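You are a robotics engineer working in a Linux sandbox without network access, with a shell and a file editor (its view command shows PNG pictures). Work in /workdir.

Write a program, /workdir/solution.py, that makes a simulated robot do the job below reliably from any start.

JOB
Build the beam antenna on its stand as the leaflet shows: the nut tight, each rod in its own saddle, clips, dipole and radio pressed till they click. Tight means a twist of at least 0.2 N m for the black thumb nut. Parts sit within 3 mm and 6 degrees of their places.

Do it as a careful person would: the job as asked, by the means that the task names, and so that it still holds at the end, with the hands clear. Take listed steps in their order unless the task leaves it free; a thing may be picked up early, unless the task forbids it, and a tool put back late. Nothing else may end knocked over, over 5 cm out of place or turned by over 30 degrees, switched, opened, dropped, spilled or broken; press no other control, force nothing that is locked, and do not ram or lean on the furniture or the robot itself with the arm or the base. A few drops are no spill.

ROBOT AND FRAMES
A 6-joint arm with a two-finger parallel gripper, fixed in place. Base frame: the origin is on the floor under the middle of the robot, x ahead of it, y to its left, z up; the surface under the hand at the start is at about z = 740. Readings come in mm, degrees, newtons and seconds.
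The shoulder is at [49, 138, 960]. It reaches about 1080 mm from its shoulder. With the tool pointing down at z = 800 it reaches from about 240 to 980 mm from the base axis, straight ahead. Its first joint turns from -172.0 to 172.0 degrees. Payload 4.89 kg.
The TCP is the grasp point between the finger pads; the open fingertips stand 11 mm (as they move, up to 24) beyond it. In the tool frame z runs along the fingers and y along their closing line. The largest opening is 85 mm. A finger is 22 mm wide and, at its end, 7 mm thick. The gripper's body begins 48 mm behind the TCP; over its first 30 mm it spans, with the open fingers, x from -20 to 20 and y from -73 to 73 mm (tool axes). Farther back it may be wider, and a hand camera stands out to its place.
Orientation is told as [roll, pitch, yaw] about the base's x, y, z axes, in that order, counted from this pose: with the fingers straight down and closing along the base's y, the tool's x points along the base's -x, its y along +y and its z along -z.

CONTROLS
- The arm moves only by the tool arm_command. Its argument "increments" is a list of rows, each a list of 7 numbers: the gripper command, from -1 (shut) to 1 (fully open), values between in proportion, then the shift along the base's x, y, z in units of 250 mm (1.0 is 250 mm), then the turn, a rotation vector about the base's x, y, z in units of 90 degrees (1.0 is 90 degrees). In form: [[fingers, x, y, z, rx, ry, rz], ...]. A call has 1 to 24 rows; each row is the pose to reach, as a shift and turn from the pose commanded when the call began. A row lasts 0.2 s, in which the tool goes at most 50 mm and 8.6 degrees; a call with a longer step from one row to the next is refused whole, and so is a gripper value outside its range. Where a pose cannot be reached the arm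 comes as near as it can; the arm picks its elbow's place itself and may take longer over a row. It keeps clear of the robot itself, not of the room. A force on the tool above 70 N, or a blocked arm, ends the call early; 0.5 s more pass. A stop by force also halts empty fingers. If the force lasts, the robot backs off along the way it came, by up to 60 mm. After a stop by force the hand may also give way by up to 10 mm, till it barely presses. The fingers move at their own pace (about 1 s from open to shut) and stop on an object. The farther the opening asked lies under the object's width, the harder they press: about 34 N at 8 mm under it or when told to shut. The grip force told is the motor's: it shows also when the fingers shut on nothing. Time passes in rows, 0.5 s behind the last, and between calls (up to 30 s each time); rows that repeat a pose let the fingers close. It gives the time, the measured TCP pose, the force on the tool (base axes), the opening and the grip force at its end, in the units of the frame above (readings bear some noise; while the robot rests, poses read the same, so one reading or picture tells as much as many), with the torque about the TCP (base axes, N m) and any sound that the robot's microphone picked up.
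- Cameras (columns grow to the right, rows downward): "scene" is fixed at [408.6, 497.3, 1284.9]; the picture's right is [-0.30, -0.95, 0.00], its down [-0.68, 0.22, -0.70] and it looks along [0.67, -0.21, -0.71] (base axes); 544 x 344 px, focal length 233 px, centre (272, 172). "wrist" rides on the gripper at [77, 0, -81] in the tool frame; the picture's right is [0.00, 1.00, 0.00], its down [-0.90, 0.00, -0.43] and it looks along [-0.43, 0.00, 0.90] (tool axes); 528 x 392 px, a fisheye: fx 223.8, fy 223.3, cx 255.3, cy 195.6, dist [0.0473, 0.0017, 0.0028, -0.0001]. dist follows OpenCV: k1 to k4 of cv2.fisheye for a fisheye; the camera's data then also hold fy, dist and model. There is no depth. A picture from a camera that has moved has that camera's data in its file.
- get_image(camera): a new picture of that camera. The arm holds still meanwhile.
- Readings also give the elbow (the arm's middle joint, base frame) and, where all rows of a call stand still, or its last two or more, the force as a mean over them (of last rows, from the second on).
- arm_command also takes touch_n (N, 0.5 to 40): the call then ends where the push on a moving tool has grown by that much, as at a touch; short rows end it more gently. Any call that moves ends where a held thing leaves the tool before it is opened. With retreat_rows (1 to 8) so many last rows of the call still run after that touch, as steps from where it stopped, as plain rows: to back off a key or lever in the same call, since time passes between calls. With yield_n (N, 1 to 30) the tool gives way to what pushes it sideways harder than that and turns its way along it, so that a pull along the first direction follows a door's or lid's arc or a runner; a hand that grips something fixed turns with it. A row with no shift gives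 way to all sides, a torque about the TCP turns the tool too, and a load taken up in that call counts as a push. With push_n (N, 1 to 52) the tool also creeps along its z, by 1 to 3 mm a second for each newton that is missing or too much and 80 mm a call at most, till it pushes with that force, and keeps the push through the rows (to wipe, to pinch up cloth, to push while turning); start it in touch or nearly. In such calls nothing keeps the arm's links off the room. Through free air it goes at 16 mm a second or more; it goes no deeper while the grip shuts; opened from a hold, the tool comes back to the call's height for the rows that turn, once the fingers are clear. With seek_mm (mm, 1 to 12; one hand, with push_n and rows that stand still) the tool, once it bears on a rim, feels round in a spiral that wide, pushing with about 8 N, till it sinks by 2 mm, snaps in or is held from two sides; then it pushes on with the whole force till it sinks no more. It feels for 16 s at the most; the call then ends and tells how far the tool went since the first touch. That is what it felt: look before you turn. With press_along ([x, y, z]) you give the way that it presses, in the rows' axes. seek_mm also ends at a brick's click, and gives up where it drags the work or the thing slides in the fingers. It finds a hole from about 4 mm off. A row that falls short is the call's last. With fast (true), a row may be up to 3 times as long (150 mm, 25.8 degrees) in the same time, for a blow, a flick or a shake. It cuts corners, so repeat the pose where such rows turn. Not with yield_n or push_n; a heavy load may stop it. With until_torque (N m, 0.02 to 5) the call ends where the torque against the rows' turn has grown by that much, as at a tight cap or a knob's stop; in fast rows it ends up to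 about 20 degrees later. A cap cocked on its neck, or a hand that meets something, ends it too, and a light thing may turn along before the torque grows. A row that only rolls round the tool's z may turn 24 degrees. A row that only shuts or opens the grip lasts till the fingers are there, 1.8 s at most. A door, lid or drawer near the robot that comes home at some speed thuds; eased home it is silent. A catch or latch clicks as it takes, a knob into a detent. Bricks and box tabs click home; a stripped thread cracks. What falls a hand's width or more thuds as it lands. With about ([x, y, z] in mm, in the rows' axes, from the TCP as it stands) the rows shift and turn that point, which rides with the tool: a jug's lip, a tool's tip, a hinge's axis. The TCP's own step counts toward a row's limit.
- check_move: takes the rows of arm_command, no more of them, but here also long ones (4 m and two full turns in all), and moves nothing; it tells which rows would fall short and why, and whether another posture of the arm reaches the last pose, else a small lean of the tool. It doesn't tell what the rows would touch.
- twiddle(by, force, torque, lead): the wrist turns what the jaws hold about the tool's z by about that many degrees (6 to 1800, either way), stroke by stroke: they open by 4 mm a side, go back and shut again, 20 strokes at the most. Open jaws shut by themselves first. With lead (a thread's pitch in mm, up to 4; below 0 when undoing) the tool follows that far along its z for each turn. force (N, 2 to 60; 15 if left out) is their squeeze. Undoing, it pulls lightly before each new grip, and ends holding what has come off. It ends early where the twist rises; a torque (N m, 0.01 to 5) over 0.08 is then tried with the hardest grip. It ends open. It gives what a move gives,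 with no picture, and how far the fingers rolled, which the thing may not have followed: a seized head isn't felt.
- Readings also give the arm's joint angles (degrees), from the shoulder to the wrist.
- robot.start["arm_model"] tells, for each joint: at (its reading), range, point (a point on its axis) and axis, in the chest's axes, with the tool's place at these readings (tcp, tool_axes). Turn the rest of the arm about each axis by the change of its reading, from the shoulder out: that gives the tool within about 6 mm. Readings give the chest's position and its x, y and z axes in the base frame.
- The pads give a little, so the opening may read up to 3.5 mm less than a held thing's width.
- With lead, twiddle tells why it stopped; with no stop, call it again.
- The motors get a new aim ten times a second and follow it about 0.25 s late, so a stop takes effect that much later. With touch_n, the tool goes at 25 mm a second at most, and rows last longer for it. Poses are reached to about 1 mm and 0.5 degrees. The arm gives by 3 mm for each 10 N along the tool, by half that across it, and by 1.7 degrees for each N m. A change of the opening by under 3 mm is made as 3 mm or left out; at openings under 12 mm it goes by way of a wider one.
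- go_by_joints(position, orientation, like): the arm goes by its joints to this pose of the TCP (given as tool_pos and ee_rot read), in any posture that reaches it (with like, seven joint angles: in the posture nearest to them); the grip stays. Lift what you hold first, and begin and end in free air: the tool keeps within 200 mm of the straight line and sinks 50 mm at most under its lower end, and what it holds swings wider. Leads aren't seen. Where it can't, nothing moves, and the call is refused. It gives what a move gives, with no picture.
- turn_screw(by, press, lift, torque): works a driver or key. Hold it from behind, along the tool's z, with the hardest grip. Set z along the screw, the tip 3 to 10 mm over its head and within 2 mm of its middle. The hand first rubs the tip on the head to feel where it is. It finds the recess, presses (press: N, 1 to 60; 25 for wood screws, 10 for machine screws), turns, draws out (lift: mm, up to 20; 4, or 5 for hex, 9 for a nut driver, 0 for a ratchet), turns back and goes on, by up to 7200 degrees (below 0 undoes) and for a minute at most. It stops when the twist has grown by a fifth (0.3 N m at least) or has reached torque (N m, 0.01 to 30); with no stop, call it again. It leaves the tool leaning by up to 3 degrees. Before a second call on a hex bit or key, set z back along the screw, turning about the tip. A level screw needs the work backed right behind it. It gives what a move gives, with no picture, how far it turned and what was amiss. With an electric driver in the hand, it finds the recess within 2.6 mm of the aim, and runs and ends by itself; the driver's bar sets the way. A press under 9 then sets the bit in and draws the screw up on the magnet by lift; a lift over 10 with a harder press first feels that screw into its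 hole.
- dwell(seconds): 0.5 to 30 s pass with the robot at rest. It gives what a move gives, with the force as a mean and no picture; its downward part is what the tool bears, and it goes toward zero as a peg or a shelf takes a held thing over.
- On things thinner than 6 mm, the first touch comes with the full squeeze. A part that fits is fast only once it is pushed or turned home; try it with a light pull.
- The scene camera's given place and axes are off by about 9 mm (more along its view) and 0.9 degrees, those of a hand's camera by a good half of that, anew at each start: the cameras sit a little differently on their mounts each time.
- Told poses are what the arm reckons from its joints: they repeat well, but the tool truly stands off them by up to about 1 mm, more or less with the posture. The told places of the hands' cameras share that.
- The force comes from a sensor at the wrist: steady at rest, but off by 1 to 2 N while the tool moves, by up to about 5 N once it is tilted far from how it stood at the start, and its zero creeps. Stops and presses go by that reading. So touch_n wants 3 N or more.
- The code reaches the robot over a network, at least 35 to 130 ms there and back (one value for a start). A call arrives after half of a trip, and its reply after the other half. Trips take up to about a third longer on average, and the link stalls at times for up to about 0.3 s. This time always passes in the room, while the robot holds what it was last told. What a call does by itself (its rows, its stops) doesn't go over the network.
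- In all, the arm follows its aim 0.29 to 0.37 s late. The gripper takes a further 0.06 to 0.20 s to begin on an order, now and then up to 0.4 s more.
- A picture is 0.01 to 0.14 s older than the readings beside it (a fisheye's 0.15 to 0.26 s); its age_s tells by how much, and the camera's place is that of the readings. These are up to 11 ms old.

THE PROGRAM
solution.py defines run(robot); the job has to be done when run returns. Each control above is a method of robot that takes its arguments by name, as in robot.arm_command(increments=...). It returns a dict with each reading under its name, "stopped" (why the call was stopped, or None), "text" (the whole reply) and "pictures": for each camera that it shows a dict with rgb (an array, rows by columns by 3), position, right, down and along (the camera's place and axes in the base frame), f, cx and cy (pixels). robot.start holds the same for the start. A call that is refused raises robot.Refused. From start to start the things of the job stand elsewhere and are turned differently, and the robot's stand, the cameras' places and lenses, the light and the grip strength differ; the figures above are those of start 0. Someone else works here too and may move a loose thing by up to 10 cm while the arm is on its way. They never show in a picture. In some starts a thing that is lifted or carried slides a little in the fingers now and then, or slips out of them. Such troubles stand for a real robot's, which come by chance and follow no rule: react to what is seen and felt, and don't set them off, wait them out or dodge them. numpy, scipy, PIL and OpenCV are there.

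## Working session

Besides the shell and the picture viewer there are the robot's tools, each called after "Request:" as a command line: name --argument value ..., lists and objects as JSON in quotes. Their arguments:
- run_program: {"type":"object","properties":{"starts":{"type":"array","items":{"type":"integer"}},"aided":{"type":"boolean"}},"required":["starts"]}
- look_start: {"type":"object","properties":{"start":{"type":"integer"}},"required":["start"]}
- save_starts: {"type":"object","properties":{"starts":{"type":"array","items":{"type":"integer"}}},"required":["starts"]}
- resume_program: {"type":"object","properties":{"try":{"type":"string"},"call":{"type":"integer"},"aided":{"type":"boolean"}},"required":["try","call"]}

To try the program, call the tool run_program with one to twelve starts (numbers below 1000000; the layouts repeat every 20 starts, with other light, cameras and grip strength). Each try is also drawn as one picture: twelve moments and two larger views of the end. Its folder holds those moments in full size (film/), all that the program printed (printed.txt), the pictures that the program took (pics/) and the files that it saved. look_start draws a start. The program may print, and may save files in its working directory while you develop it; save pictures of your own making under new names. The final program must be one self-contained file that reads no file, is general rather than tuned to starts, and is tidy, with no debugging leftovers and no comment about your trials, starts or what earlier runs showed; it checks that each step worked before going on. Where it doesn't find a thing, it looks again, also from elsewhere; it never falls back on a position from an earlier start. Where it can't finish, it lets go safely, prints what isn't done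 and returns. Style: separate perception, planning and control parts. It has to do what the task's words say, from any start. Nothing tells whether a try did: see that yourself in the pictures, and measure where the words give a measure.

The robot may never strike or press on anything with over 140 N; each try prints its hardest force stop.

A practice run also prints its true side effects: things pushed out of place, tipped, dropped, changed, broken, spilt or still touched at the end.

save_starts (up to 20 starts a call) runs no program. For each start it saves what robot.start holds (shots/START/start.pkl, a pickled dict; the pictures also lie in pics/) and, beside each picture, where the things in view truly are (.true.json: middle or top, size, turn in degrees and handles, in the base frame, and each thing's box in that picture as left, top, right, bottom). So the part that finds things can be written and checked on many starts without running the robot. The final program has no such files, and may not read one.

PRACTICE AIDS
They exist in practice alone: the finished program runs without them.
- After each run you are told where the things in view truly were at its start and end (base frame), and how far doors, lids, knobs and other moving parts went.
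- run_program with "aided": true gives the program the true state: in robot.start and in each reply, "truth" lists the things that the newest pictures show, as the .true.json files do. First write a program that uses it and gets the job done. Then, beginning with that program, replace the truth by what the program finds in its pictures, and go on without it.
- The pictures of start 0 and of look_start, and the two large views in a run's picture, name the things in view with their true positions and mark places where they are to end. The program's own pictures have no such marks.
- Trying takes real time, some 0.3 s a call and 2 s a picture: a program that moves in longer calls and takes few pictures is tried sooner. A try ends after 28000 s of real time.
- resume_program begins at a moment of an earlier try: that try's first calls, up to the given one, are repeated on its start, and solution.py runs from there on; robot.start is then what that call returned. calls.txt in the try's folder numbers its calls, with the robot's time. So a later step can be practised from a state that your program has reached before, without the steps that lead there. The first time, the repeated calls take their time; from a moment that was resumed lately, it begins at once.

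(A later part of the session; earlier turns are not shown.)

```bash
cd /workdir && cat src/70_job.py src/64_hand.py
```

```text
# ----------------------------------------------------------------------------
# Control: the job.
# ----------------------------------------------------------------------------

@dataclass(frozen=True)
class Joint:
    """How a part goes on to its seat; the heights are over the seat."""
    meets: float             # here it first meets the stud, pegs or hole
    entered: float           # below this, they have entered
    snap_top: float = 0.0    # for a part that clicks home: the height of its top


JOINTS = {BOOM: Joint(24.0, 3.0), NUT: Joint(8.0, 6.4), CLIP: Joint(7.0, 3.8, 13.0),
          DIPOLE: Joint(7.0, 4.0, DIPOLE_Z), RADIO: Joint(9.0, 5.5, 42.0),
          **{rod: Joint(12.0, 3.0) for rod in RODS.values()}}
NUT_PITCH = 1.0
NUT_STROKES = 60
NUT_TORQUE = 0.4
ASIDE = 260.0                # so far off, a rod is out of the hand's way
SETBACKS = 8                 # so many are borne with at each stage of the job


class Builder:
    """Puts the parts together in the leaflet's order."""

    def __init__(self, robot):
        self.arm = Arm(robot, Mount())
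        self.scene = Scene()
        self.planner = Planner(self.arm.reach, self.scene)
        self.hand = Hand(self.arm, self.scene, self.planner)
        self.surveyor = Surveyor(self.arm, self.scene, self.hand)

    def build(self):
        setbacks = Counter()
        while SETBACKS not in setbacks.values():
            try:
                self.hand.empty()
                self._work()
                break
            except Setback as setback:
                print(f"Setback: {setback}.")
                setbacks[sum(part.fast for part in self.scene.parts)] += 1
        self._stand_clear()
        undone = [part.kind.name for part in self.scene.parts if not part.fast]
        print("Not done: " + ", ".join(undone) + "." if undone else "The antenna is built.")

    def _work(self):
        """Does whatever is still to be done."""
        scene = self.scene
        if scene.unclipped() and any(part.tumbled for part in scene.missing()):
            self._inspect(scene.unclipped())
        if scene.mislaid():
            self.surveyor.survey()
        for part in scene.missing():
            self.surveyor.hunt(part)
        for part in scene.parts:
            self._free(part)
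        for part in scene.parts:
            if part.pose is None:
                raise Setback(f"the {part.kind.name} isn't to be seen")
            if not part.mounted:
                self._mount(part)
            if not part.fast:
                self._fasten(part)
        self._inspect(scene.parts[1:])

    def _stand_clear(self):
        try:
            self.hand.empty()
            self.arm.travel(raised(self.arm.aim, max(OVERVIEW_Z - self.arm.aim[2, 3], 0)))
        except Setback as setback:
            print(f"Setback: {setback}.")

    def _inspect(self, parts):
        """Makes sure from above that parts sit on their seats."""
        views = self.surveyor.antenna_views()
        astray = [part for part in parts if not self.scene.seated(views, part)]
        for part in astray:
            part.lose(part.pose)
        if astray:
            raise Setback(f"the {astray[0].kind.name} isn't on its seat")

    def _park(self, part, least=0.0):
        """Moves a part to a free place, turning it towards upright; tells whether there was a way."""
        way = self.planner.parking(part, least)
        if way:
            self.hand.pick(part, way, refuge=way.goal)
            self.hand.set_down()
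        return bool(way)

    def _drag(self, part):
        """Drags a part towards the open and finds it again; tells whether there was a way."""
        drag = self.planner.dragging(part)
        if drag:
            self.hand.drag(part, drag)
            self.surveyor.hunt(part)
            if part.pose is None:
                raise Setback(f"the {part.kind.name} isn't to be seen")
        return bool(drag)

    def _free(self, part):
        """Brings a part that is shut in into the open; unclipped rods that bar the way are laid aside."""
        for _ in range(10):
            if not self.planner.shut_in(part) or self._park(part):
                return
            if not self._drag(part):
                rod = self.planner.barring(part)
                if not (rod and self._park(rod, ASIDE)):
                    return

    def _way_to_seat(self, part):
        """Plans how a part gets to its seat; one that is shut in or has tumbled is first moved."""
        planner = self.planner
        for moves in range(8):
            way = planner.mounting(part, 0) or planner.mounting(part, 60 if part.kind is RADIO else 15)
            if not way and self._park(part, least=30.0 * moves):
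                continue
            way = way or planner.mounting(part, 60)
            if way or not self._drag(part):
                return way
        return None

    def _mount(self, part):
        """Brings a part to its seat and, if it is one that clicks, presses it home."""
        hand, joint = self.hand, JOINTS[part.kind]
        way = self._way_to_seat(part)
        if way is None:
            part.lose(part.pose)
            raise Setback(f"the {part.kind.name} can't be brought to its seat")
        hand.pick(part, way)
        clicks = self.arm.clicks
        if not any(self._lower(way.goal, joint) for _ in range(3)):
            raise Setback(f"the {part.kind.name} doesn't go on to its seat")
        rests = way.goal
        if part.kind is NUT:
            rests = raised(way.goal, hand.gap(way.goal))
            self.arm.press(4, rows=4)
            self.arm.follow(self.arm.rolling(NUT_STROKE), until_torque=0.1)
        elif joint.snap_top:
            self._press((18, 25, 31), clicks, self.arm.pose[2, 3] - hand.gap(way.goal) - 2.5)
        part.mounted = True
        hand.let_go(rests)
        self._check(part)
        part.fast = self.arm.clicks > clicks if joint.snap_top else part.kind is not NUT

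    def _fasten(self, part):
        """Screws or presses a mounted part home; the boom and the rods need only sit right."""
        if part.kind is NUT:
            home = self._tighten(part)
        else:
            home = not JOINTS[part.kind].snap_top or self._push_home(part)
        self._check(part)
        if not home:
            raise Setback(f"the {part.kind.name} doesn't go home")
        part.fast = True

    def _check(self, part):
        """Makes sure by a picture, or else by more of them, that a part sits on its seat."""
        view = self.arm.look()
        if not self.scene.seated([view], part):
            self._inspect([part])
        elif part.kind in (BOOM, NUT):
            self.scene.refit_boom([view])

    def _lower(self, goal, joint):
        """Lines the held part up and lowers it; tells whether its stud, pegs or pin have entered."""
        arm, hand = self.arm, self.hand
        hand.go(hand.tool_for(raised(goal, joint.meets + 12)))
        view = arm.look()
        if not (hand.grips() and hand.refit(view)):
            raise Setback(f"the {hand.part.kind.name} doesn't sit right in the fingers")
        goal = self.scene.sighted_goal(view, hand.part, goal, hand.held)
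        tool = hand.tool_for(goal)
        if not self.planner.can_let_go(hand.clutter(), hand.part.kind, tool, hand.width):
            raise Setback(f"the {hand.part.kind.name} has slid too far in the fingers")
        arm.travel(raised(tool, joint.meets + 3), pace=5)
        touched = arm.feel(raised(tool, -3), force=4, pace=2)

        def stuck():
            return touched and hand.grips() and hand.gap(goal) > joint.entered

        if stuck() and hand.part.kind not in RODS.values():
            arm.press(7, rows=5)
            if stuck():
                arm.press(8, seek_mm=3)
                arm.follow([shift(*(arm.aim - tool)[:3, 3]) @ tool] * 3)
        if not hand.grips():
            raise Setback(f"the {hand.part.kind.name} slipped out")
        return touched and not stuck()

    def _press(self, forces, clicks, floor):
        """Presses harder and harder till a click is heard, or the hand has sunk to a floor."""
        arm = self.arm
        for force in forces:
            if arm.clicks > clicks or arm.pose[2, 3] < floor:
                break
            arm.press(force, rows=8)
        arm.press(1.5, rows=5)

    def _push_home(self, part):
        """Presses a part that hasn't clicked yet with the tips of the shut fingers; tells whether it is home."""
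        arm, joint = self.arm, JOINTS[part.kind]
        tool = self.planner.pushing(part, joint.snap_top)
        if tool is None:
            raise Setback(f"the {part.kind.name} can't be pressed")
        arm.set_opening(0.0)
        self.hand.go(raised(tool, joint.meets + 6))
        clicks = arm.clicks
        arm.feel(raised(tool, -2), force=4, pace=2)
        self._press((25, 36, 46), clicks, tool[2, 3] - 2.5)
        home = arm.clicks > clicks or abs(arm.pose[2, 3] - tool[2, 3]) < 1.0
        arm.travel(raised(tool, 30), pace=15)
        arm.set_opening(FULL_OPENING / 2)
        return home

    def _tighten(self, nut):
        """Runs the nut down in short strokes with a light grip, then tightens it; tells whether it is tight."""
        arm, seat = self.arm, self.scene.goal(nut)
        width = PINCHES[NUT][0].width
        start = self.planner.nut_grip(seat, NUT_STROKE / 2)
        height = (nut.pose - seat)[2, 3]
        lead = NUT_PITCH * NUT_STROKE / 360
        arm.set_opening(width + 6)
        self.hand.go(raised(start, height + 22))
        idle, tight = arm.force, False
        if arm.feel(raised(start, height)):
            raise Setback("the fingers don't get round the nut")
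        for _ in range(NUT_STROKES):
            resists = "torque" in arm.stop
            back = [arm.aim, *arm.rolling(wrap(heading(arm.aim) - heading(start))), raised(start, height)]
            arm.follow(back + back[-1:], [width + 6] * len(back) + [width - 5])
            if resists:
                arm.twiddle(by=NUT_STROKE, lead=NUT_PITCH, force=25, torque=NUT_TORQUE)
                tight = "torque" in arm.stop
                if tight:
                    nut.pose = seat
                    break
            else:
                arm.follow(arm.rolling(NUT_STROKE, lead), until_torque=0.08)
                start = shift(*np.clip(0.05 * (arm.force - idle)[:2], -0.3, 0.3)) @ start
            height = max(height - lead, 0.0)
            nut.pose = raised(seat, height)
        arm.set_opening(width + 6)
        arm.travel(backed(arm.aim, 12), backed(arm.aim, Planner.LOOK_BACK), pace=15)
        return tight


def run(robot):
    Builder(robot).build()
# ----------------------------------------------------------------------------
# Control: taking, carrying and letting go.
# ----------------------------------------------------------------------------

class Hand:
    """The gripper and what it holds."""

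    def __init__(self, arm, scene, planner):
        self.arm, self.scene, self.planner = arm, scene, planner
        self.part = None     # the part in the hand,
        self.held = None     # its pose in the tool frame,
        self.width = None    # its width between the fingers,
        self.refuge = None   # and a pose at which it can be set down

    def clutter(self):
        return Clutter(self.scene.things([self.part]))

    def tool_for(self, pose):
        """The tool's pose that brings the held part to a pose."""
        return pose @ inverse(self.held)

    def gap(self, pose):
        """How far the held part stands above a pose."""
        return (self.arm.pose @ self.held - pose)[2, 3]

    def grips(self):
        return self.arm.opening > self.arm.asked_opening + 2.5 and "left the tool" not in self.arm.stop

    def go(self, target):
        """Takes the hand, with what it holds, to a pose by a clear way."""
        solids = hand_solids(self.arm.opening)
        if self.part:
            solids += placed(self.part.kind.solids, self.held)
        self.arm.travel(*self.planner.route(self.arm.aim, target, solids, self.clutter()))

    def views_round(self, point, kind):
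        """Yields slanting pictures of a place from up to four sides, from as low as the things there allow."""
        arm = self.arm
        things = points_of(self.scene.things())
        top = things[np.linalg.norm((things - point)[:, :2], axis=1) < 150, 2].max(initial=BENCH_Z)
        height = max(top + 40, point[2] + 65 + 0.6 * size_of(kind))
        for yaw in (45, -45, -135, 135):
            above = hand_at(*point[:2], height, arm.reach.posture(hand_at(*point))[0] + yaw)
            for aside in (0.45, 0.2, -0.2, -0.6, 0.9, -1.1, 1.3):
                tool = above @ shift(aside * (height - point[2]))
                if arm.reach.allows(tool) and self.scene.bench.open_at(placed(hand_solids(0), tool)):
                    self.go(tool)
                    arm.open_wide()
                    yield arm.look()
                    break

    def pick(self, part, way, refuge=None):
        """Takes a part up, after a last look at it."""
        arm = self.arm
        part.pose = way.source
        views = []
        if slant(part.pose @ way.grip) > 20:
            views = list(itertools.islice(self.views_round(middle_of(part.kind, part.pose), part.kind), 2))
        planned = way.source @ way.grip
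        arm.set_opening(way.opening)
        self.go(backed(planned, way.back))
        trouble = self._grasp(part, way, views)
        if trouble:
            arm.set_opening(way.opening)
            arm.travel(backed(planned, way.back), pace=15)
            self.planner.shunned.append(planned)
            part.lose(way.source, part.tumbled)
            raise Setback(f"the {part.kind.name} {trouble}")
        tool = part.pose @ way.grip
        miss = (inverse(tool) @ arm.pose)[:3, 3] * (1, 0, 1)
        self.part, self.held, self.width = part, inverse(way.grip @ shift(*miss)), way.pinch.width
        self.refuge = part.pose if refuge is None else refuge
        part.mounted = part.fast = False
        if arm.feel(backed(arm.aim, 16), force=12) or not self.grips():
            raise Setback(f"the {part.kind.name} didn't come up")
        if angle_between(tool[:3, 2], -UP) > 5:
            arm.travel(backed(tool, way.back), pace=15)

    def _grasp(self, part, way, views):
        """Shuts the fingers on a part; tells what went wrong, if anything."""
        arm = self.arm
        if way.back > Planner.LOOK_BACK:
            arm.travel(backed(part.pose @ way.grip, Planner.LOOK_BACK), pace=15)
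        if not self.scene.refit(views or [arm.look()], part):
            self.scene.mirages.append((part.kind, part.pose))
            return "isn't where it was seen"
        tool = part.pose @ way.grip
        if arm.feel(backed(tool, 25), tool) and distance(arm.pose, tool) > 2.5:
            return "can't be reached: something is in the way"
        arm.set_opening(way.pinch.width - 10)
        return "isn't between the fingers" if abs(arm.opening - way.pinch.width + 1.0) > 3.0 else None

    def drag(self, part, drag):
        """Drags a part into the open; after that its place isn't known."""
        arm, opening = self.arm, drag.width + Planner.LET_GO
        arm.set_opening(opening)
        self.go(backed(drag.landing, Planner.LOOK_BACK))
        if not arm.feel(backed(drag.landing, 25), drag.landing):
            if not arm.feel(drag.start) or distance(arm.pose, drag.start) < 2.0:
                arm.set_opening(0.0)
                arm.feel(raised(drag.end, 1.5), force=10)
                arm.set_opening(opening)
            arm.travel(drag.end, pace=12)
        self.planner.shunned.append(drag.start)
        part.lose(arm.aim)
        arm.travel(backed(arm.aim, Planner.LOOK_BACK), pace=15)

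    def refit(self, view):
        """Notes from a view how the part now sits between the fingers; tells whether it is seen there."""
        fit = fit_held(view, self.part.kind, self.held, self.scene.screens([self.part], view.tool[:3, 3], 200))
        if fit.good(0.45, 10):
            self.held = fit.pose
        return fit.good(0.45, 10)

    def let_go(self, pose):
        arm = self.arm
        self.part.pose, self.part = pose, None
        arm.set_opening(self.width + Planner.LET_GO)
        arm.travel(backed(arm.aim, 12), backed(arm.aim, Planner.LOOK_BACK), pace=15)

    def set_down(self):
        """Puts the held part on its refuge."""
        self.go(raised(self.tool_for(self.refuge), 20))
        self.refit(self.arm.look())
        self.arm.travel(raised(self.tool_for(self.refuge), 12), pace=5)
        self.arm.feel(raised(self.tool_for(self.refuge), -3), force=3, pace=2)
        if not self.grips():
            raise Setback(f"the {self.part.kind.name} slipped out")
        self.let_go(self.refuge)

    def empty(self):
        """After a setback: sets down what the hand still holds, or notes that it has lost it."""
        if not self.part:
            return
        self.arm.set_opening(self.width - 10)
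        if self.grips():
            self.set_down()
        else:
            self.part.lose(self.arm.pose)
            self.part = None
```

```bash
cd /workdir && ls runs/044_start307* | head -30; cat src/62_survey.py src/44_scene.py; grep -n "clip" runs/044_start307*/log.txt | grep -E "found|PARK|MOUNT" | cut -c1-140
```

```text
calls.txt
film
film.png
log.txt
pics
printed.txt
solution.py
state_113.txt
state_177.txt
state_190.txt
state_20.txt
state_203.txt
state_216.txt
state_229.txt
state_242.txt
state_258.txt
state_276.txt
state_287.txt
state_305.txt
state_32.txt
state_322.txt
state_339.txt
state_357.txt
state_374.txt
state_46.txt
state_59.txt
state_71.txt
state_83.txt
state_98.txt
v001.pkl
# ----------------------------------------------------------------------------
# Control: carrying the camera about.
# ----------------------------------------------------------------------------

OVERVIEW_Z = BENCH_Z + 310
SWEEP = ((570, 0), (570, 400), (780, 330), (780, 0), (440, 220), (640, -220), (600, 580), (860, 170))
CALIBRATION = ((-90, 210, 80), (-90, 120, 0), (0, 120, 0), (90, 120, 0), (90, 210, 80), (0, 230, -110))


class Surveyor:
    """Takes the pictures from which the scene is known."""

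    def __init__(self, arm, scene, hand):
        self.arm, self.scene, self.hand = arm, scene, hand
        self.rounds = 0

    def look_from(self, x, y, z):
        """Looks down, with the fingers open, from as near to a place as the arm reaches."""
        arm = self.arm
        target = arm.reach.within(hand_at(x, y, z), 0.99)
        height = max(z, arm.aim[2, 3])
        arm.travel(*(raised(pose, height - pose[2, 3]) for pose in (arm.aim, target)), target, pace=45)
        arm.open_wide()
        return arm.look()

    def _viewpoints(self, parts):
        """Places to look from: round the places where parts were lost, then over the whole bench."""
        close = [part.lost_at + offset for part in parts if part.lost_at is not None
                 for offset in ((0, -90), (0, 90), (110, 0))]
        offset = 45 * np.array([math.sin(2 * self.rounds), math.sin(3 * self.rounds)])
        self.rounds += 1
        return [*close, *(SWEEP + offset)]

    def survey(self):
        """Looks over the bench till the stand and all loose parts are found, or all of it is seen."""
        scene, overviews, searched = self.scene, [], 0
        for spot in self._viewpoints(scene.mislaid()):
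            overviews.append(self.look_from(*spot, OVERVIEW_Z))
            if scene.stand is None and len(overviews) >= 4:
                self._calibrate(overviews)
            if scene.stand is not None and len(overviews) >= 2:
                scene.search(overviews[searched:], overviews)
                searched = len(overviews)
                if not scene.mislaid():
                    break
        if scene.stand is None:
            raise Setback("the stand isn't to be seen")
        scene.bench = scene.bench or Bench(scene.stand[:2, 3])
        scene.bench.add(overviews, scene.things())
        if scene.mislaid():
            scene.mirages.clear()

    def hunt(self, part):
        """Seeks a part that may lie in any way: from above by its colour, then from close by its shape."""
        scene, stains, tried = self.scene, [], [np.full(3, np.inf)]
        seat = scene.goal(part)[:3, 3]
        if part.lost_at is None:
            part.lost_at = scene.stand[:2, 3]
        elif np.linalg.norm(seat[:2] - part.lost_at) < 40 and self._look_close(part, seat):
            return
        for spot in self._viewpoints([part]):
            stains.append(Stain(self.look_from(*spot, OVERVIEW_Z), part.kind, scene.things()))
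            suspects = scene.suspects(stains, part) if len(stains) >= 3 else ()
            fresh = (point for point in suspects if np.linalg.norm(tried - point, axis=1).min() > 40)
            for point in itertools.islice(fresh, 1):
                tried.append(point)
                if self._look_close(part, point):
                    return

    def _look_close(self, part, point):
        """Whether a lost part is found near a point; if it shows off to one side, it is looked at there."""
        for _ in range(2):
            views = list(self.hand.views_round(point, part.kind))
            if len(views) < 2 or self.scene.landed(views, part):
                break
            pose = self.scene.identify(views, part.kind, point)
            if pose is None:
                break
            aim, point = point, middle_of(part.kind, pose)
            if np.linalg.norm(point - aim) < 30 + size_of(part.kind) / 3:
                part.pose = pose
                break
        return part.pose is not None

    def _calibrate(self, overviews):
        """Looks at the stand from several sides and heights, to learn its place and the camera's."""
        sightings = [(view, find_stand(view, view.tool[:2, 3], 380)) for view in overviews]
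        sightings = [(view, pose) for view, pose in sightings if pose is not None]
        if not sightings:
            return
        views = [view for view, _ in sightings]
        stand = fit_mount(views, [pose for _, pose in sightings]).pose
        for yaw, height, aside in CALIBRATION:
            self.arm.travel(hand_at(*stand[:2, 3], BENCH_Z + height, yaw) @ shift(-35, aside), pace=45)
            view = self.arm.look()
            pose = find_stand(view, stand[:2, 3], 80)
            if pose is not None:
                poses = [stand] * len(views) + [pose]
                views.append(view)
                stand = fit_mount(views, poses).pose
        if len(views) >= 5:
            self.scene.stand = toward_pin(views, stand)

    def antenna_views(self):
        """Pictures from above both halves of the boom."""
        places = apply(self.scene.goal(self.scene.boom), [(-95, 0, 0), (95, 0, 0)])
        return [self.look_from(x - 50, y, BENCH_Z + 200) for x, y, _ in places]


# ----------------------------------------------------------------------------
# Perception: what is known about the bench.
# ----------------------------------------------------------------------------

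@dataclass(eq=False)
class Part:
    kind: Kind
    seat: np.ndarray         # its place on the boom
    pose: np.ndarray = None  # None while its place isn't known
    mounted: bool = False    # it sits on its seat,
    fast: bool = False       # and is pressed or screwed home
    tumbled: bool = False    # it may have come to lie in any way
    lost_at: np.ndarray = None

    def lose(self, last_pose, tumbled=True):
        self.pose, self.mounted, self.fast = None, False, False
        self.lost_at, self.tumbled = last_pose[:2, 3], tumbled


def lookalikes(kind, pose):
    """The poses in which a part looks just the same."""
    period = kind.period or 30
    return [pose @ turn(z=yaw) for yaw in np.arange(0, 360, period)]


class Bench:
    """A map of where the bench has been seen bare."""

    CELL = 4.0
    RADIUS = 700.0

    def __init__(self, middle):
        self.corner = middle - self.RADIUS
        self.bare, self.used = np.zeros((2, *[1 + int(2 * self.RADIUS / self.CELL)] * 2), bool)
        self._room = self._open = self._bounds = None

    def add(self, overviews, things):
        votes = np.array([Plan(view, self.corner + self.RADIUS, self.RADIUS, self.CELL).bare() for view in overviews])
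        self.bare |= np.nansum(votes, axis=0) > 0.6 * np.maximum(np.isfinite(votes).sum(0), 1)
        self.used[self._cells(points_of(things))] = True
        patches = ndimage.label(ndimage.binary_opening(self.bare, iterations=3))[0]
        bench = patches == np.argmax(np.bincount(patches.ravel())[1:]) + 1
        self._room = ndimage.distance_transform_edt(bench) * self.CELL
        spread = ndimage.distance_transform_edt(~bench & ~self.used) * self.CELL < 80
        self._open = ndimage.distance_transform_edt(spread) * self.CELL >= 80
        self._bounds = self.area().min(0) + 20, self.area().max(0) - 20

    def _cells(self, points):
        cells = np.clip(np.rint((points[..., :2] - self.corner) / self.CELL).astype(int), 0, len(self.bare) - 1)
        return cells[..., 1], cells[..., 0]

    def room(self, points):
        """How far points are from anything but bare bench."""
        return self._room[self._cells(points)]

    def spots(self):
        """Places with bare bench all round them."""
        return self.corner + 4 * self.CELL * np.argwhere(self._room[::4, ::4] > 35)[:, ::-1]

    def area(self):
        """Places all over the bench."""
        return self.corner + self.CELL * np.argwhere(self._open)[:, ::-1]

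    def under(self, points):
        """Which points have the bench under them, with no more than small things on it."""
        return self._open[self._cells(points)]

    def open_at(self, solids):
        """Whether solids keep clear of big things that stand on the bench and lean back, like the leaflet."""
        points = np.vstack([solid.skin(40) for solid in solids])
        feet = points[:, :2] - np.outer(points[:, 2] - BENCH_Z, (0.36, 0))
        return self.under(np.clip(feet, *self._bounds)).all()


class Scene:
    """The stand, the parts and what else stands on the bench."""

    def __init__(self):
        self.stand = None
        self.parts = [Part(kind, seat) for kind, seat in SEATS]
        self.boom = self.parts[0]
        self.fixtures = {}
        self.mirages = []        # (kind, pose) of things that were seen, but weren't there
        self.bench = None

    def goal(self, part):
        """Where a part is to end."""
        base = self.boom.pose if self.boom.mounted else self.stand @ shift(z=HEAD_Z)
        return base @ part.seat

    def things(self, without=()):
        """(solids, pose) of all that is known to stand about."""
        return ([(STAND.solids, self.stand), *self.fixtures.values()]
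                + [(part.kind.solids, part.pose) for part in self.parts
                   if part.pose is not None and part not in without])

    def screens(self, without, point, radius=120.0):
        """The solids round a point that may hide a part there."""
        solids = [solid for shape, pose in self.things(without) for solid in placed(shape, pose)]
        return [solid for solid in solids if solid.gap(point) < radius]

    def missing(self):
        return [part for part in self.parts if part.pose is None]

    def _vacant(self, kind, pose):
        """Whether no known thing, and nothing mistaken before, takes up this place."""
        core = apply(pose, kind.solids[0].pose[:3, 3])
        taken = [(STAND.solids, self.stand)] + [(p.kind.solids, p.pose) for p in self.parts if p.pose is not None]
        return (all(solid.gap(core) > 5 for shape, at in taken for solid in placed(shape, at))
                and all(other is not kind or distance(pose, at) > 10 for other, at in self.mirages))

    def mislaid(self):
        """The parts whose places aren't known, but which should stand upright."""
        return [part for part in self.missing() if not part.tumbled]

    def unclipped(self):
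        """The rods that lie in their saddles with no clip on them yet."""
        clips = [part.seat[0, 3] for part in self.parts if part.kind is CLIP and part.mounted]
        return [part for part in self.parts
                if part.kind in RODS.values() and part.mounted and part.seat[0, 3] not in clips]

    def suspects(self, stains, part):
        """Places where a lost part's colour shows, the nearest to where it was lost first."""
        return sorted(clusters(stained(stains, self.bench.area()), 30 + 2 * size_of(part.kind)),
                      key=lambda point: np.linalg.norm(point[:2] - part.lost_at))

    def landed(self, views, part):
        """Whether close views show that a lost part has come down on its own seat; if so, notes that."""
        seated = raised(self.goal(part), NUT_START if part.kind is NUT else 0.0)
        fit = refine_pose(views, part.kind.solids, seated, freedom_of(part.kind, LEVEL),
                          self.screens((), seated[:3, 3], 300))
        if fit.good(min(part.kind.proof, 0.72), 40) and near(fit.pose, raised(seated, 1.0), 3.5, 5.0):
            part.pose, part.mounted = seated, True
        return part.mounted

    def identify(self, views, kind, point):
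        """The pose in which close views show a lost part near a point; else None."""
        fit = fit_tumbled(views, kind, point, self.things(), self.screens((), point, 300))
        return fit.pose if fit.good(kind.proof - 0.1, 40) else None

    def search(self, views, overviews):
        """Looks in these views for the mislaid parts."""
        kinds = dict.fromkeys(part.kind for part in self.mislaid())
        for kind in sorted(kinds, key=lambda kind: kind in (NUT, DIPOLE)):
            for view in views:
                wanted = [part for part in self.mislaid() if part.kind is kind]
                for part, pose in zip(wanted, self._sightings(view, kind, overviews) if wanted else ()):
                    part.pose = pose
        self._note_fixtures()

    def _sightings(self, view, kind, overviews):
        """Poses at which a view shows a thing of this kind, and the other overviews agree."""
        fits = []
        for fit in find(view, kind, view.tool[:2, 3], 360, count=10 if kind in (CLIP, NUT) else 3):
            if fit.good(kind.proof - 0.15) and self._vacant(kind, fit.pose):
                screens = self.screens((), fit.pose[:3, 3])
                witnesses = [other for other in overviews if other is view or (
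                    unit(other.eye - fit.pose[:3, 3])[2] > 0.65 and seen_share(other, kind, fit.pose, screens) > 0.7)]
                if len(witnesses) > 1:
                    fits += [refine_pose(witnesses, kind.solids, pose, freedom_of(kind, LYING), screens)
                             for pose in either_way(kind, fit.pose)]
        for fit in sorted(fits, key=lambda fit: -fit.share):
            if fit.good(kind.proof - 0.1) and self._vacant(kind, fit.pose):
                yield fit.pose

    def _note_fixtures(self):
        """The rod rest and the radio's holder are known by the parts that lie on them."""
        rods = [part.pose for part in self.parts if part.kind in RODS.values() and part.pose is not None
                and not part.mounted and part.pose[2, 3] > BENCH_Z + ROD_REST_Z - 4]
        if len(rods) == len(RODS):
            middle = np.mean([pose[:2, 3] for pose in rods], axis=0)
            self.fixtures["rest"] = ROD_REST, upright(*middle, BENCH_Z, yaw_of(rods[0]))
        radio = self.parts[-1]
        if radio.pose is not None and not radio.mounted and radio.pose[2, 3] > BENCH_Z + HOLDER_Z - 3:
            self.fixtures["holder"] = HOLDER, upright(*radio.pose[:2, 3], BENCH_Z)

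    def refit(self, views, part):
        """Makes sure that a loose part lies about where it was, unless it is hidden; notes its exact place."""
        screens = self.screens([part], part.pose[:3, 3])
        views = [view for view in views if seen_share(view, part.kind, part.pose, screens) > 0.35]
        if not views:
            return True
        fit = fit_lying(views, part.kind, part.pose, screens)
        there = (fit.good(0.6) and near(fit.pose, part.pose, 15.0, 45.0)
                 and max(colour_share(view, part.kind, fit.pose, screens) for view in views) >= 0.5)
        if there:
            part.pose = fit.pose
        return there

    def seated(self, views, part):
        """Whether the views show a part on its seat."""
        goal = self.goal(part)
        fit = refine_pose(views, part.kind.solids, part.pose, freedom_of(part.kind, SEATED),
                          self.screens([part], goal[:3, 3], 250))
        return fit.good() and np.linalg.norm((fit.pose - goal)[:2, 3]) < 2.5

    def refit_boom(self, views):
        """The boom has some play on the stand: notes how it is turned."""
        screens = self.screens([self.boom], self.boom.pose[:3, 3], 250)
        fit = refine_pose(views, BOOM.solids, self.boom.pose, (0.5, 0.5, 0.1, 0, 0, 2), screens)
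        if fit.good():
            self.boom.pose = fit.pose

    def sighted_goal(self, view, part, goal, held):
        """A goal as a view from right above it shows it, which takes out the arm's own errors."""
        screens = placed(part.kind.solids, view.tool @ held)
        if part is self.boom:
            solids, base = STAND.solids, self.stand
        else:
            solids, base = BOOM.solids, self.boom.pose
            screens += self.screens([part, self.boom], goal[:3, 3], 250)
        fit = refine_pose([view], solids, base, (1, 1, 0.3, 0, 0, 0.3), screens)
        return fit.pose @ inverse(base) @ goal if fit.good() else goal


SEATED = np.array([1.5, 1.5, 0.5, 0.0, 0.0, 2.0])
SNUG = np.array([0.8, 0.3, 0.8, 0.2, 0.3, 0.5])
SLID = np.array([6.0, 0.4, 4.0, 0.3, 12.0, 0.5])


def fit_held(view, kind, held, others):
    """Fits a part between the fingers; held and the fit's pose are in the tool frame."""
    pads = shift(z=finger_length(view.opening) - 6)
    shape = inverse(pads) @ held
    solids, start = placed(kind.solids, shape), view.tool @ pads
    fit = refine_pose([view], solids, start, SNUG, others)
    if not fit.good(0.7):
        moved = search_pose([view], solids, start, (7, 0, 5, 0, 12, 0), others)
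        slid = refine_pose([view], solids, moved, SLID, others, anchor=start)
        fit = slid if slid.share > fit.share + 0.2 else fit
    return Fit(inverse(view.tool) @ fit.pose @ shape, fit.share, fit.count)


20:[20 v10 13s] found clip [579.6  367.44 740.07  74.65   0.  ]
21:[20 v10 13s] found clip [592.56 317.26 740.1  108.25   0.  ]
22:[20 v10 13s] found clip [ 777.7  -346.66  740.    113.65    0.  ]
23:[20 v10 13s] found clip [600.71 426.95 740.18  86.99   0.  ]
24:[20 v10 13s] found clip [594.59 477.05 739.98 126.77   0.  ]
27:[20 v10 13s] PARK clip [579.6  367.44 740.07  74.65   0.  ]
41:[32 v13 14s] found clip [542.98 438.38 740.03 114.73   0.  ]
42:[32 v13 14s] PARK clip [592.56 317.26 740.1  108.25   0.  ]
58:[46 v15 15s] PARK clip [600.71 426.95 740.18  86.99   0.  ]
73:[59 v17 15s] PARK clip [594.59 477.05 739.98 126.77   0.  ]
301:[242 v43 21s] MOUNT clip [542.98 438.38 740.03 114.73   0.  ]
323:[258 v46 21s] MOUNT clip [546.43 296.65 740.   -26.75   0.  ]
348:[276 v49 22s] MOUNT clip [ 777.7  -346.66  740.    113.65    0.  ]
361:[287 v52 22s] found clip [ 776.14 -607.3   739.99   96.84    0.  ]
362:[287 v52 22s] PARK clip [ 776.14 -607.3   739.99   96.84    0.  ]
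379:[305 v58 24s] found clip [520.65 299.81 740.04  77.14   0.  ]
380:[305 v58 25s] MOUNT clip [520.65 299.81 740.04  77.14   0.  ]
403:[322 v61 25s] MOUNT clip [ 546.43  376.65  740.   -138.01    0.  ]
427:[339 v64 26s] MOUNT clip [ 546.43  520.65  740.   -143.23    0.  ]
```

```bash
cd /workdir && cat src/40_finder.py src/30_camera.py; cat mont.py
```

```text
# ----------------------------------------------------------------------------
# Perception: finding parts on the bench and in the hand.
# ----------------------------------------------------------------------------

# Hue (degrees), its tolerance, and the least saturation.
COLOURS = {
    "red": (0, 11, 0.35),
    "orange": (20, 9, 0.52),
    "yellow": (44, 8, 0.45),
    "brass": (44, 10, 0.22),
    "green": (130, 24, 0.16),
    "teal": (176, 16, 0.30),
    "blue": (223, 18, 0.28),
    "purple": (277, 24, 0.20),
}
LYING = np.array([20.0, 20.0, 0.3, 0.0, 0.0, 20.0])


def colour_score(colours, look):
    """From 0 to 1: how well white-balanced colours (rows, columns, 3) match a look."""
    hue, saturation, value = cv2.split(cv2.cvtColor(np.clip(colours, 0, None).astype(np.float32),
                                                    cv2.COLOR_RGB2HSV))
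    middle, tolerance, low = COLOURS[look]
    return (np.clip(2.0 - 1.5 * np.abs(wrap(hue - middle)) / tolerance, 0, 1)
            * np.clip((saturation - low) / 0.12 + 0.5, 0, 1) * (value > 22))


class Plan:
    """A view laid flat on level planes round a point; columns run along x, rows along y."""

    def __init__(self, view, middle, radius, cell):
        self.view, self.cell = view, cell
        steps = np.arange(-radius, radius + cell / 2, cell)
        self.xy = np.stack(np.meshgrid(middle[0] + steps, middle[1] + steps), -1)

    def layer(self, z):
        """The colours on the plane at height z, and where they are to be trusted."""
        points = np.dstack([self.xy, np.full(self.xy.shape[:2], z)])
        pixels = self.view.project(points).astype(np.float32)
        seen = cv2.remap(self.view.clear, pixels[..., 0], pixels[..., 1], cv2.INTER_NEAREST) > 0
        seen &= unit(self.view.eye - points)[..., 2] > 0.5
        return self.view.sample(pixels, cv2.INTER_LINEAR), seen

    def score(self, z, look):
        """From 0 to 1 where the plane at height z shows a look; NaN where it isn't seen."""
        colours, seen = self.layer(z)
        if look != "dark":
            return np.where(seen, colour_score(colours, look), np.nan)
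        level = colours.max(2)
        coarse = cv2.resize(level, None, fx=self.cell / 8, fy=self.cell / 8, interpolation=cv2.INTER_AREA)
        ground = ndimage.gaussian_filter(ndimage.percentile_filter(coarse, 65, size=17), 2)
        ground = cv2.resize(ground, level.shape[::-1], interpolation=cv2.INTER_LINEAR)
        grey = np.ptp(colours, axis=2) < 0.3 * level + 6
        return np.where(seen, np.clip((0.85 - level / (ground + 1)) / 0.3, 0, 1) * grey, np.nan)

    def bare(self):
        """1 where the bench shows plain and grey, 0 where it doesn't; NaN where it isn't seen."""
        colours, seen = self.layer(BENCH_Z)
        level = colours.mean(2) + 10
        smooth = ndimage.gaussian_gradient_magnitude(np.log(level), 1.0) < 0.035
        grey = ndimage.uniform_filter(np.ptp(colours, axis=2) / level, 3) < 0.2
        return np.where(seen, smooth & grey, np.nan)


def footprint(solids, look, cell):
    """Points inside the coloured parts of a shape seen from above, and in a band round them."""
    points = np.vstack([solid.skin(cell) for solid in solids if solid.look == look])
    points = points[points[:, 2] < points[:, 2].min() + 45]
    size = int(np.linalg.norm(points[:, :2], axis=1).max() / cell + 12 / cell)
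    mask = np.zeros((2 * size + 1, 2 * size + 1), bool)
    index = np.rint(points[:, :2] / cell).astype(int) + size
    mask[index[:, 1], index[:, 0]] = True
    mask = ndimage.binary_closing(mask)
    away = ndimage.distance_transform_edt(~mask) * cell
    band = (away > 2.5) & (away < 8)
    return mask.astype(np.float32), band.astype(np.float32), np.percentile(points[:, 2], (15, 85))


def spot(plan, kind, height, count):
    """Rough poses where a kind's footprint best matches its colour, the best first."""
    inside, band, levels = footprint(kind.solids, kind.look, plan.cell)
    score = np.mean([plan.score(BENCH_Z + height + z, kind.look) for z in levels], axis=0)
    score = np.nan_to_num(score - 0.4).astype(np.float32)
    template = inside / inside.sum() - band / band.sum()
    size = len(template) // 2
    turns = math.ceil(math.radians(kind.period) * size / 2.5)
    best, best_yaw = np.full(score.shape, -1.0, np.float32), np.zeros(score.shape)
    for yaw in np.linspace(0, kind.period, max(turns, 1), endpoint=False):
        turned = cv2.warpAffine(template, cv2.getRotationMatrix2D((size, size), -yaw, 1), template.shape)
        match = cv2.filter2D(score, -1, turned, borderType=cv2.BORDER_CONSTANT)
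        best_yaw[match > best] = yaw
        best = np.maximum(best, match)
    peaks = np.argwhere((best == ndimage.maximum_filter(best, int(18 / plan.cell))) & (best > 0.22))
    peaks = sorted(map(tuple, peaks), key=lambda peak: -best[peak])[:count]
    return [upright(*plan.xy[peak], BENCH_Z + height, best_yaw[peak]) for peak in peaks]


def freedom_of(kind, freedom):
    """Takes the meaningless turn away from a round part's freedoms."""
    return np.asarray(freedom, float) * [1, 1, 1, 1, 1, kind.period > 0]


def colour_share(view, kind, pose, others=()):
    """How much of a shape's outline has its colour inside; the edge itself blends with the ground."""
    if kind.look not in COLOURS:
        return 1.0
    outline = Outline(view, kind.solids, pose, 1, others)
    if not outline.count or not (outline.looks == kind.look).any():
        return 0.0
    inner = np.array([outline.pixels - depth * outline.normals for depth in (1.5, 3.5, 6.0)])
    scores = colour_score(view.sample(inner[:, outline.looks == kind.look]), kind.look)
    return float(np.mean(scores.max(0) > 0.3))


def seen_share(view, kind, pose, others=()):
    points = np.vstack([solid.skin(6) for solid in kind.solids if solid.look])
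    return float(np.mean(view.shows(apply(pose, points), others, 0.0)))


def fit_level(views, solids, pose, spans, freedom, others, pivot):
    """Searches and refines a pose with its spans and freedom told along the base's axes, about a pivot."""
    level = shift(*pivot)
    tumble = inverse(level) @ pose
    solids = placed(solids, tumble)
    start = search_pose(views, solids, level, spans, others) if np.any(spans) else level
    fit = refine_pose(views, solids, start, freedom, others)
    return replace(fit, pose=fit.pose @ tumble)


def either_way(kind, pose):
    """A pose and, as the boom's two halves look much alike, for the boom also the other way round."""
    return [pose, pose @ turn(z=180)] if kind is BOOM else [pose]


def fit_lying(views, kind, pose, others=(), freedom=LYING):
    """Fits a part that lies within a few millimetres of a pose."""
    size = np.linalg.norm(surface_points(tuple(kind.solids)), axis=1).max()
    mask = freedom_of(kind, np.ones(6)) if lean_of(pose) < 10 else 1.0
    spans = np.array([5, 5, 0, 0, 0, math.degrees(3.5 / size)])
    fits = [fit_level(views, kind.solids, start, mask * spans, mask * freedom, others, pose[:3, 3])
            for start in either_way(kind, pose)]
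    return max(fits, key=lambda fit: fit.share)


def find(view, kind, middle, radius, others=(), count=4, freedom=LYING):
    """All things of a kind that the view shows round a point, the surest first."""
    cell = max(1.0, (view.eye[2] - BENCH_Z) / 200) * (2 if kind in (BOOM, STAND) else 1)
    plan = Plan(view, middle, radius, cell)
    fits = []
    for height in kind.heights:
        for rough in spot(plan, kind, height, count):
            fit = fit_lying([view], kind, rough, others, freedom)
            if (fit.good(0.55) and seen_share(view, kind, fit.pose, others) > 0.45
                    and colour_share(view, kind, fit.pose, others) > 0.5):
                fits.append(fit)
    return sorted(fits, key=lambda fit: -fit.share)


# ----------------------------------------------------------------------------
# Perception: the hand camera and the fitting of shapes to its pictures.
# ----------------------------------------------------------------------------

class Mount:
    """Where the hand camera sits: as the robot tells it, and the fitted correction."""

    def __init__(self):
        self.error = np.zeros(6)
        self._told = []

    def tool(self, camera, reading):
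        """The tool's pose that goes with a told camera pose, free of one reading's noise."""
        self._told.append(inverse(reading) @ camera)
        first = self._told[0]
        mean = np.mean([untwist(inverse(first) @ told) for told in self._told], axis=0)
        return camera @ inverse(first @ twist(mean))


def told_camera_pose(picture):
    pose = shift(*picture["position"])
    axes = np.array([picture["right"], picture["down"], picture["along"]], float).T
    left, _, right = np.linalg.svd(axes)
    pose[:3, :3] = left @ right
    return pose


class View:
    """One picture of the hand camera, with the hand as it stood."""

    def __init__(self, picture, mount, tool, opening):
        self.rgb = np.asarray(picture["rgb"], np.float32)
        self.mount, self.opening = mount, opening
        self.told = told_camera_pose(picture)
        self.tool = mount.tool(self.told, tool)
        self.focal = np.array([picture["f"], picture.get("fy", picture["f"])], float)
        self.centre = np.array([picture["cx"], picture["cy"]], float)
        self.lens = np.r_[1.0, picture["dist"]][::-1]
        self.covers = placed(hand_solids(opening, with_camera=False), tool)
        self.white = self._white()

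    def _white(self):
        """The colour of the grey bench, scaled to a mean of one; wood and paper are warmer than it."""
        rows, columns = self.rgb.shape[:2]
        pixels = self.rgb[rows // 6:rows // 2 + 30:3, columns // 5:-columns // 5:3].reshape(-1, 3)
        level = pixels.mean(1)
        tint = pixels / np.maximum(level, 1.0)[:, None]
        pale = tint[(level > 45) & (level < 235) & (np.ptp(tint, axis=1) < 0.45)]
        if len(pale) < 200:
            return np.ones(3, np.float32)
        warmth = pale[:, 0] - pale[:, 2]
        return np.median(pale[warmth < max(0.22, np.percentile(warmth, 5) + 0.1)], axis=0)

    def camera(self, error=None):
        return self.told @ twist(self.mount.error if error is None else error)

    @property
    def eye(self):
        return self.camera()[:3, 3]

    def project(self, points, error=None):
        camera = self.camera(error)
        local = (points - camera[:3, 3]) @ camera[:3, :3]
        off = np.maximum(np.hypot(local[..., 0], local[..., 1]), 1e-9)
        angle = np.arctan2(off, local[..., 2])
        scale = angle * np.polyval(self.lens, angle ** 2) / off
        return self.centre + self.focal * local[..., :2] * scale[..., None]

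    def ray(self, pixels):
        flat = (np.asarray(pixels, float) - self.centre) / self.focal
        bent = np.maximum(np.linalg.norm(flat, axis=-1, keepdims=True), 1e-9)
        angle = bent
        for _ in range(8):
            angle = bent / np.polyval(self.lens, angle ** 2)
        local = np.concatenate([flat * np.sin(angle) / bent, np.cos(angle)], axis=-1)
        return local @ self.camera()[:3, :3].T

    def framed(self, pixels, margin=6):
        rows, columns = self.rgb.shape[:2]
        inside = (pixels > margin).all(-1) & (pixels < np.array([columns, rows]) - margin).all(-1)
        return inside & (np.linalg.norm(pixels - self.centre, axis=-1) < 1.08 * self.focal[0])

    def shows(self, points, others=(), margin=1.5):
        """Which points lie in the picture with neither the hand nor other solids before them."""
        seen = self.framed(self.project(points))
        for solid in [*self.covers, *others]:
            seen &= ~solid.blocks(self.eye, points, margin)
        return seen

    @cached_property
    def clear(self):
        """1 at the pixels in which the hand hides nothing."""
        rows, columns = self.rgb.shape[:2]
        pixels = np.stack(np.meshgrid(np.arange(1.5, columns, 4), np.arange(1.5, rows, 4)), -1)
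        clear = self.shows(self.eye + 400 * self.ray(pixels.reshape(-1, 2)))
        return cv2.resize(clear.reshape(pixels.shape[:2]).astype(np.uint8), (columns, rows),
                          interpolation=cv2.INTER_NEAREST)

    def sample(self, pixels, smooth=cv2.INTER_CUBIC):
        """White-balanced colours at a 2-D array of pixel positions."""
        pixels = pixels.astype(np.float32)
        return cv2.remap(self.rgb, pixels[..., 0], pixels[..., 1], smooth,
                         borderMode=cv2.BORDER_REPLICATE) / self.white


# Across the outline of a thing, this mix of red, green and blue falls outwards.
EDGE_MIX = {
    "dark": (-0.3, -0.5, -0.2),
    "orange": (1.0, -0.5, -0.5),
    "red": (1.0, -0.8, -0.2),
    "yellow": (0.4, 0.6, -1.0),
    "green": (-0.8, 1.0, -0.2),
    "blue": (-0.7, -0.3, 1.0),
    "purple": (0.3, -1.0, 0.7),
    "teal": (-1.0, 0.5, 0.5),
    "brass": (0.6, 0.4, -1.0),
    "plain": (0.3, 0.5, 0.2),
}
EDGE_STEP = 0.5


class Outline:
    """A shape's visible outline in one view, and the edges found across it."""

    def __init__(self, view, solids, pose, reach, others=()):
        self.view = view
        self.points, tangents, outs, self.looks = self._visible(solids, pose, others)
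        self.count = len(self.points)
        if not self.count:
            return
        world = apply(pose, self.points)
        self.pixels = view.project(world)
        along = unit(view.project(world + 0.2 * tangents @ pose[:3, :3].T) - self.pixels)
        normals = np.c_[-along[:, 1], along[:, 0]]
        outward = view.project(world + 0.2 * outs @ pose[:3, :3].T) - self.pixels
        self.normals = normals * np.where((normals * outward).sum(1) < 0, -1, 1)[:, None]
        self._scan(along, reach)

    def _visible(self, solids, pose, others):
        eye = apply(inverse(pose), self.view.eye)
        step = max(1.2, np.linalg.norm(eye) / 110)
        pieces = [(solid.look, *solid.contour(eye, step)) for solid in solids if solid.look]
        looks = np.concatenate([[piece[0]] * len(piece[1]) for piece in pieces])
        points, tangents, outs = (np.vstack([piece[k] for piece in pieces]) for k in (1, 2, 3))
        sight = unit(points - eye)
        aside = unit(np.cross(sight, tangents))
        aside *= np.sign((aside * outs).sum(1))[:, None]
        behind = points + 0.6 * step * aside + 150 * sight
        seen = self.view.shows(apply(pose, points), others)
        seen &= np.linalg.norm(np.cross(sight, tangents), axis=1) > 0.3
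        for solid in solids:
            seen &= ~solid.blocks(eye, points - 0.8 * sight, -0.2)
            alike = looks == solid.look
            seen[alike] &= ~solid.blocks(eye, behind[alike])
        for solid in others:
            if solid.look != "dark" and solid.look in looks:
                alike = looks == solid.look
                seen[alike] &= ~solid.blocks(self.view.eye, apply(pose, behind[alike]), 1.0)
        return points[seen], tangents[seen], outs[seen], looks[seen]

    def _scan(self, along, reach):
        """Measures how steeply each point's colour falls along its normal."""
        self.offsets = np.arange(-reach - 3, reach + 3 + EDGE_STEP / 2, EDGE_STEP)
        line = self.pixels[:, None] + self.offsets[None, :, None] * self.normals[:, None]
        colours = sum(self.view.sample(line + side * along[:, None]) for side in (-0.8, 0, 0.8)) / 3
        signal = np.einsum("nkc,nc->nk", colours, np.array([EDGE_MIX[look] for look in self.looks]))
        fall = -ndimage.gaussian_filter1d(signal, 0.7 / EDGE_STEP, axis=1, order=1, mode="nearest")
        plain = self.looks == "plain"
        fall[plain] = np.abs(fall[plain])
        level = ndimage.uniform_filter1d(colours.mean(2), 7, axis=1, mode="nearest")
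        self.fall = fall / EDGE_STEP
        contrast = np.clip(np.minimum(level, 310 - level), 0, None)      # highlights come out flat
        self.strength = np.clip(self.fall / (0.09 * contrast + 3.0), 0, None)

    def support(self, moves):
        """How well edges bear out the outline when its points move so far along their normals."""
        index = np.rint((moves - self.offsets[0]) / EDGE_STEP).astype(int)
        found = np.tanh(self.strength)[np.arange(self.count), np.clip(index, 0, len(self.offsets) - 1)]
        return (found * (index >= 0) * (index < len(self.offsets))).sum(-1)

    def edges(self, reach):
        """For each point, the offset of the best edge within reach and how sure it is."""
        left, middle, right = self.fall[:, :-2], self.fall[:, 1:-1], self.fall[:, 2:]
        offsets, strength = self.offsets[1:-1], self.strength[:, 1:-1]
        peak = (middle >= left) & (middle > right) & (np.abs(offsets) <= reach)
        best = np.argmax(peak * strength * np.exp(-(offsets / reach) ** 2), axis=1)
        pick = np.arange(self.count), best
        bend = np.minimum(left[pick] - 2 * middle[pick] + right[pick], -1e-6)
        found = offsets[best] + EDGE_STEP * np.clip(0.5 * (left[pick] - right[pick]) / bend, -1, 1)
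        return found, peak[pick] * np.clip((strength[pick] - 0.3) / 0.7, 0, 1)

    def across(self, pose, error=None):
        """How far another pose or mount error moves the points along their normals."""
        return ((self.view.project(apply(pose, self.points), error) - self.pixels) * self.normals).sum(1)

    def slopes(self, pose):
        moves = [self.across(pose @ twist(0.05 * axis)) for axis in np.eye(6)]
        return (moves - self.across(pose)).T / 0.05

    def mount_slopes(self, pose):
        moves = [self.across(pose, self.view.mount.error + 0.05 * axis) for axis in np.eye(6)]
        return (moves - self.across(pose)).T / 0.05


@dataclass
class Fit:
    pose: np.ndarray
    share: float
    count: int

    def good(self, share=0.5, count=15):
        return self.share >= share and self.count >= count


def edge_weights(found, sure, tolerance):
    return sure / (1 + (found / tolerance) ** 2) ** 2


def search_pose(views, solids, pose, spans, others=()):
    """Tries a grid of poses; spans gives the half range of each of the six freedoms."""
    outlines = [o for o in (Outline(view, solids, pose, 14, others) for view in views) if o.count]
    if not outlines:
        return pose
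    slopes = [outline.slopes(pose) for outline in outlines]
    pixels_per_unit = np.maximum(np.percentile(np.abs(np.vstack(slopes)), 90, axis=0), 1e-3)
    axes = [np.linspace(-span, span, 1 + 2 * min(math.ceil(span * rate), 8))
            for span, rate in zip(spans, pixels_per_unit)]
    steps = np.stack(np.meshgrid(*axes, indexing="ij"), -1).reshape(-1, 6)
    scores = sum(outline.support(steps @ slope.T) for outline, slope in zip(outlines, slopes))
    return pose @ twist(steps[np.argmax(scores)])


def refine_pose(views, solids, pose, freedom, others=(), anchor=None):
    """Fits a shape to the edges; freedom is the spread allowed about the anchor's six axes."""
    anchor = pose if anchor is None else anchor
    stiffness = 1 / np.maximum(freedom, 1e-3) ** 2
    share, count = 0.0, 0
    for reach in (3.0, 2.5, 2.0, 1.5, 1.5):
        outlines = [o for o in (Outline(view, solids, pose, reach, others) for view in views) if o.count]
        if not outlines:
            return Fit(pose, 0.0, 0)
        found, sure = np.hstack([outline.edges(reach) for outline in outlines])
        slopes = np.vstack([outline.slopes(pose) for outline in outlines])
        slopes = np.c_[slopes, np.ones(len(slopes))]
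        prior, off = np.r_[stiffness, 1 / 0.3 ** 2], np.r_[untwist(inverse(anchor) @ pose), 0.0]
        step = np.zeros(7)
        for _ in range(4):
            weights = edge_weights(found - slopes @ step, sure, reach / 2) / 0.7 ** 2
            step = np.linalg.solve((slopes.T * weights) @ slopes + np.diag(prior),
                                   (slopes.T * weights) @ found - prior * off)
        pose = pose @ twist(step[:6])
        share, count = float(np.mean(sure * (np.abs(found - slopes @ step) < 0.9))), len(found)
    return Fit(pose, share, count)


import sys,cv2,numpy as np
# usage: mont.py dir cols scale x0,y0,x1,y1 names...
D,cols,sc,box=sys.argv[1],int(sys.argv[2]),float(sys.argv[3]),[int(x) for x in sys.argv[4].split(',')]
ims=[]
for n in sys.argv[5:]:
    im=cv2.imread(f'{D}/{n}' if n.endswith('png') or n.endswith('jpg') else f'{D}/{n}.png')[box[1]:box[3],box[0]:box[2]]
    im=cv2.resize(im,None,fx=sc,fy=sc,interpolation=cv2.INTER_CUBIC if sc>=1 else cv2.INTER_AREA)
    cv2.putText(im,n[-24:],(3,14),0,.5,(0,255,255),1); ims.append(im)
while len(ims)%cols: ims.append(ims[0]*0)
cv2.imwrite('/workdir/tmp/a.png',np.vstack([np.hstack(ims[i:i+cols]) for i in range(0,len(ims),cols)]))
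```

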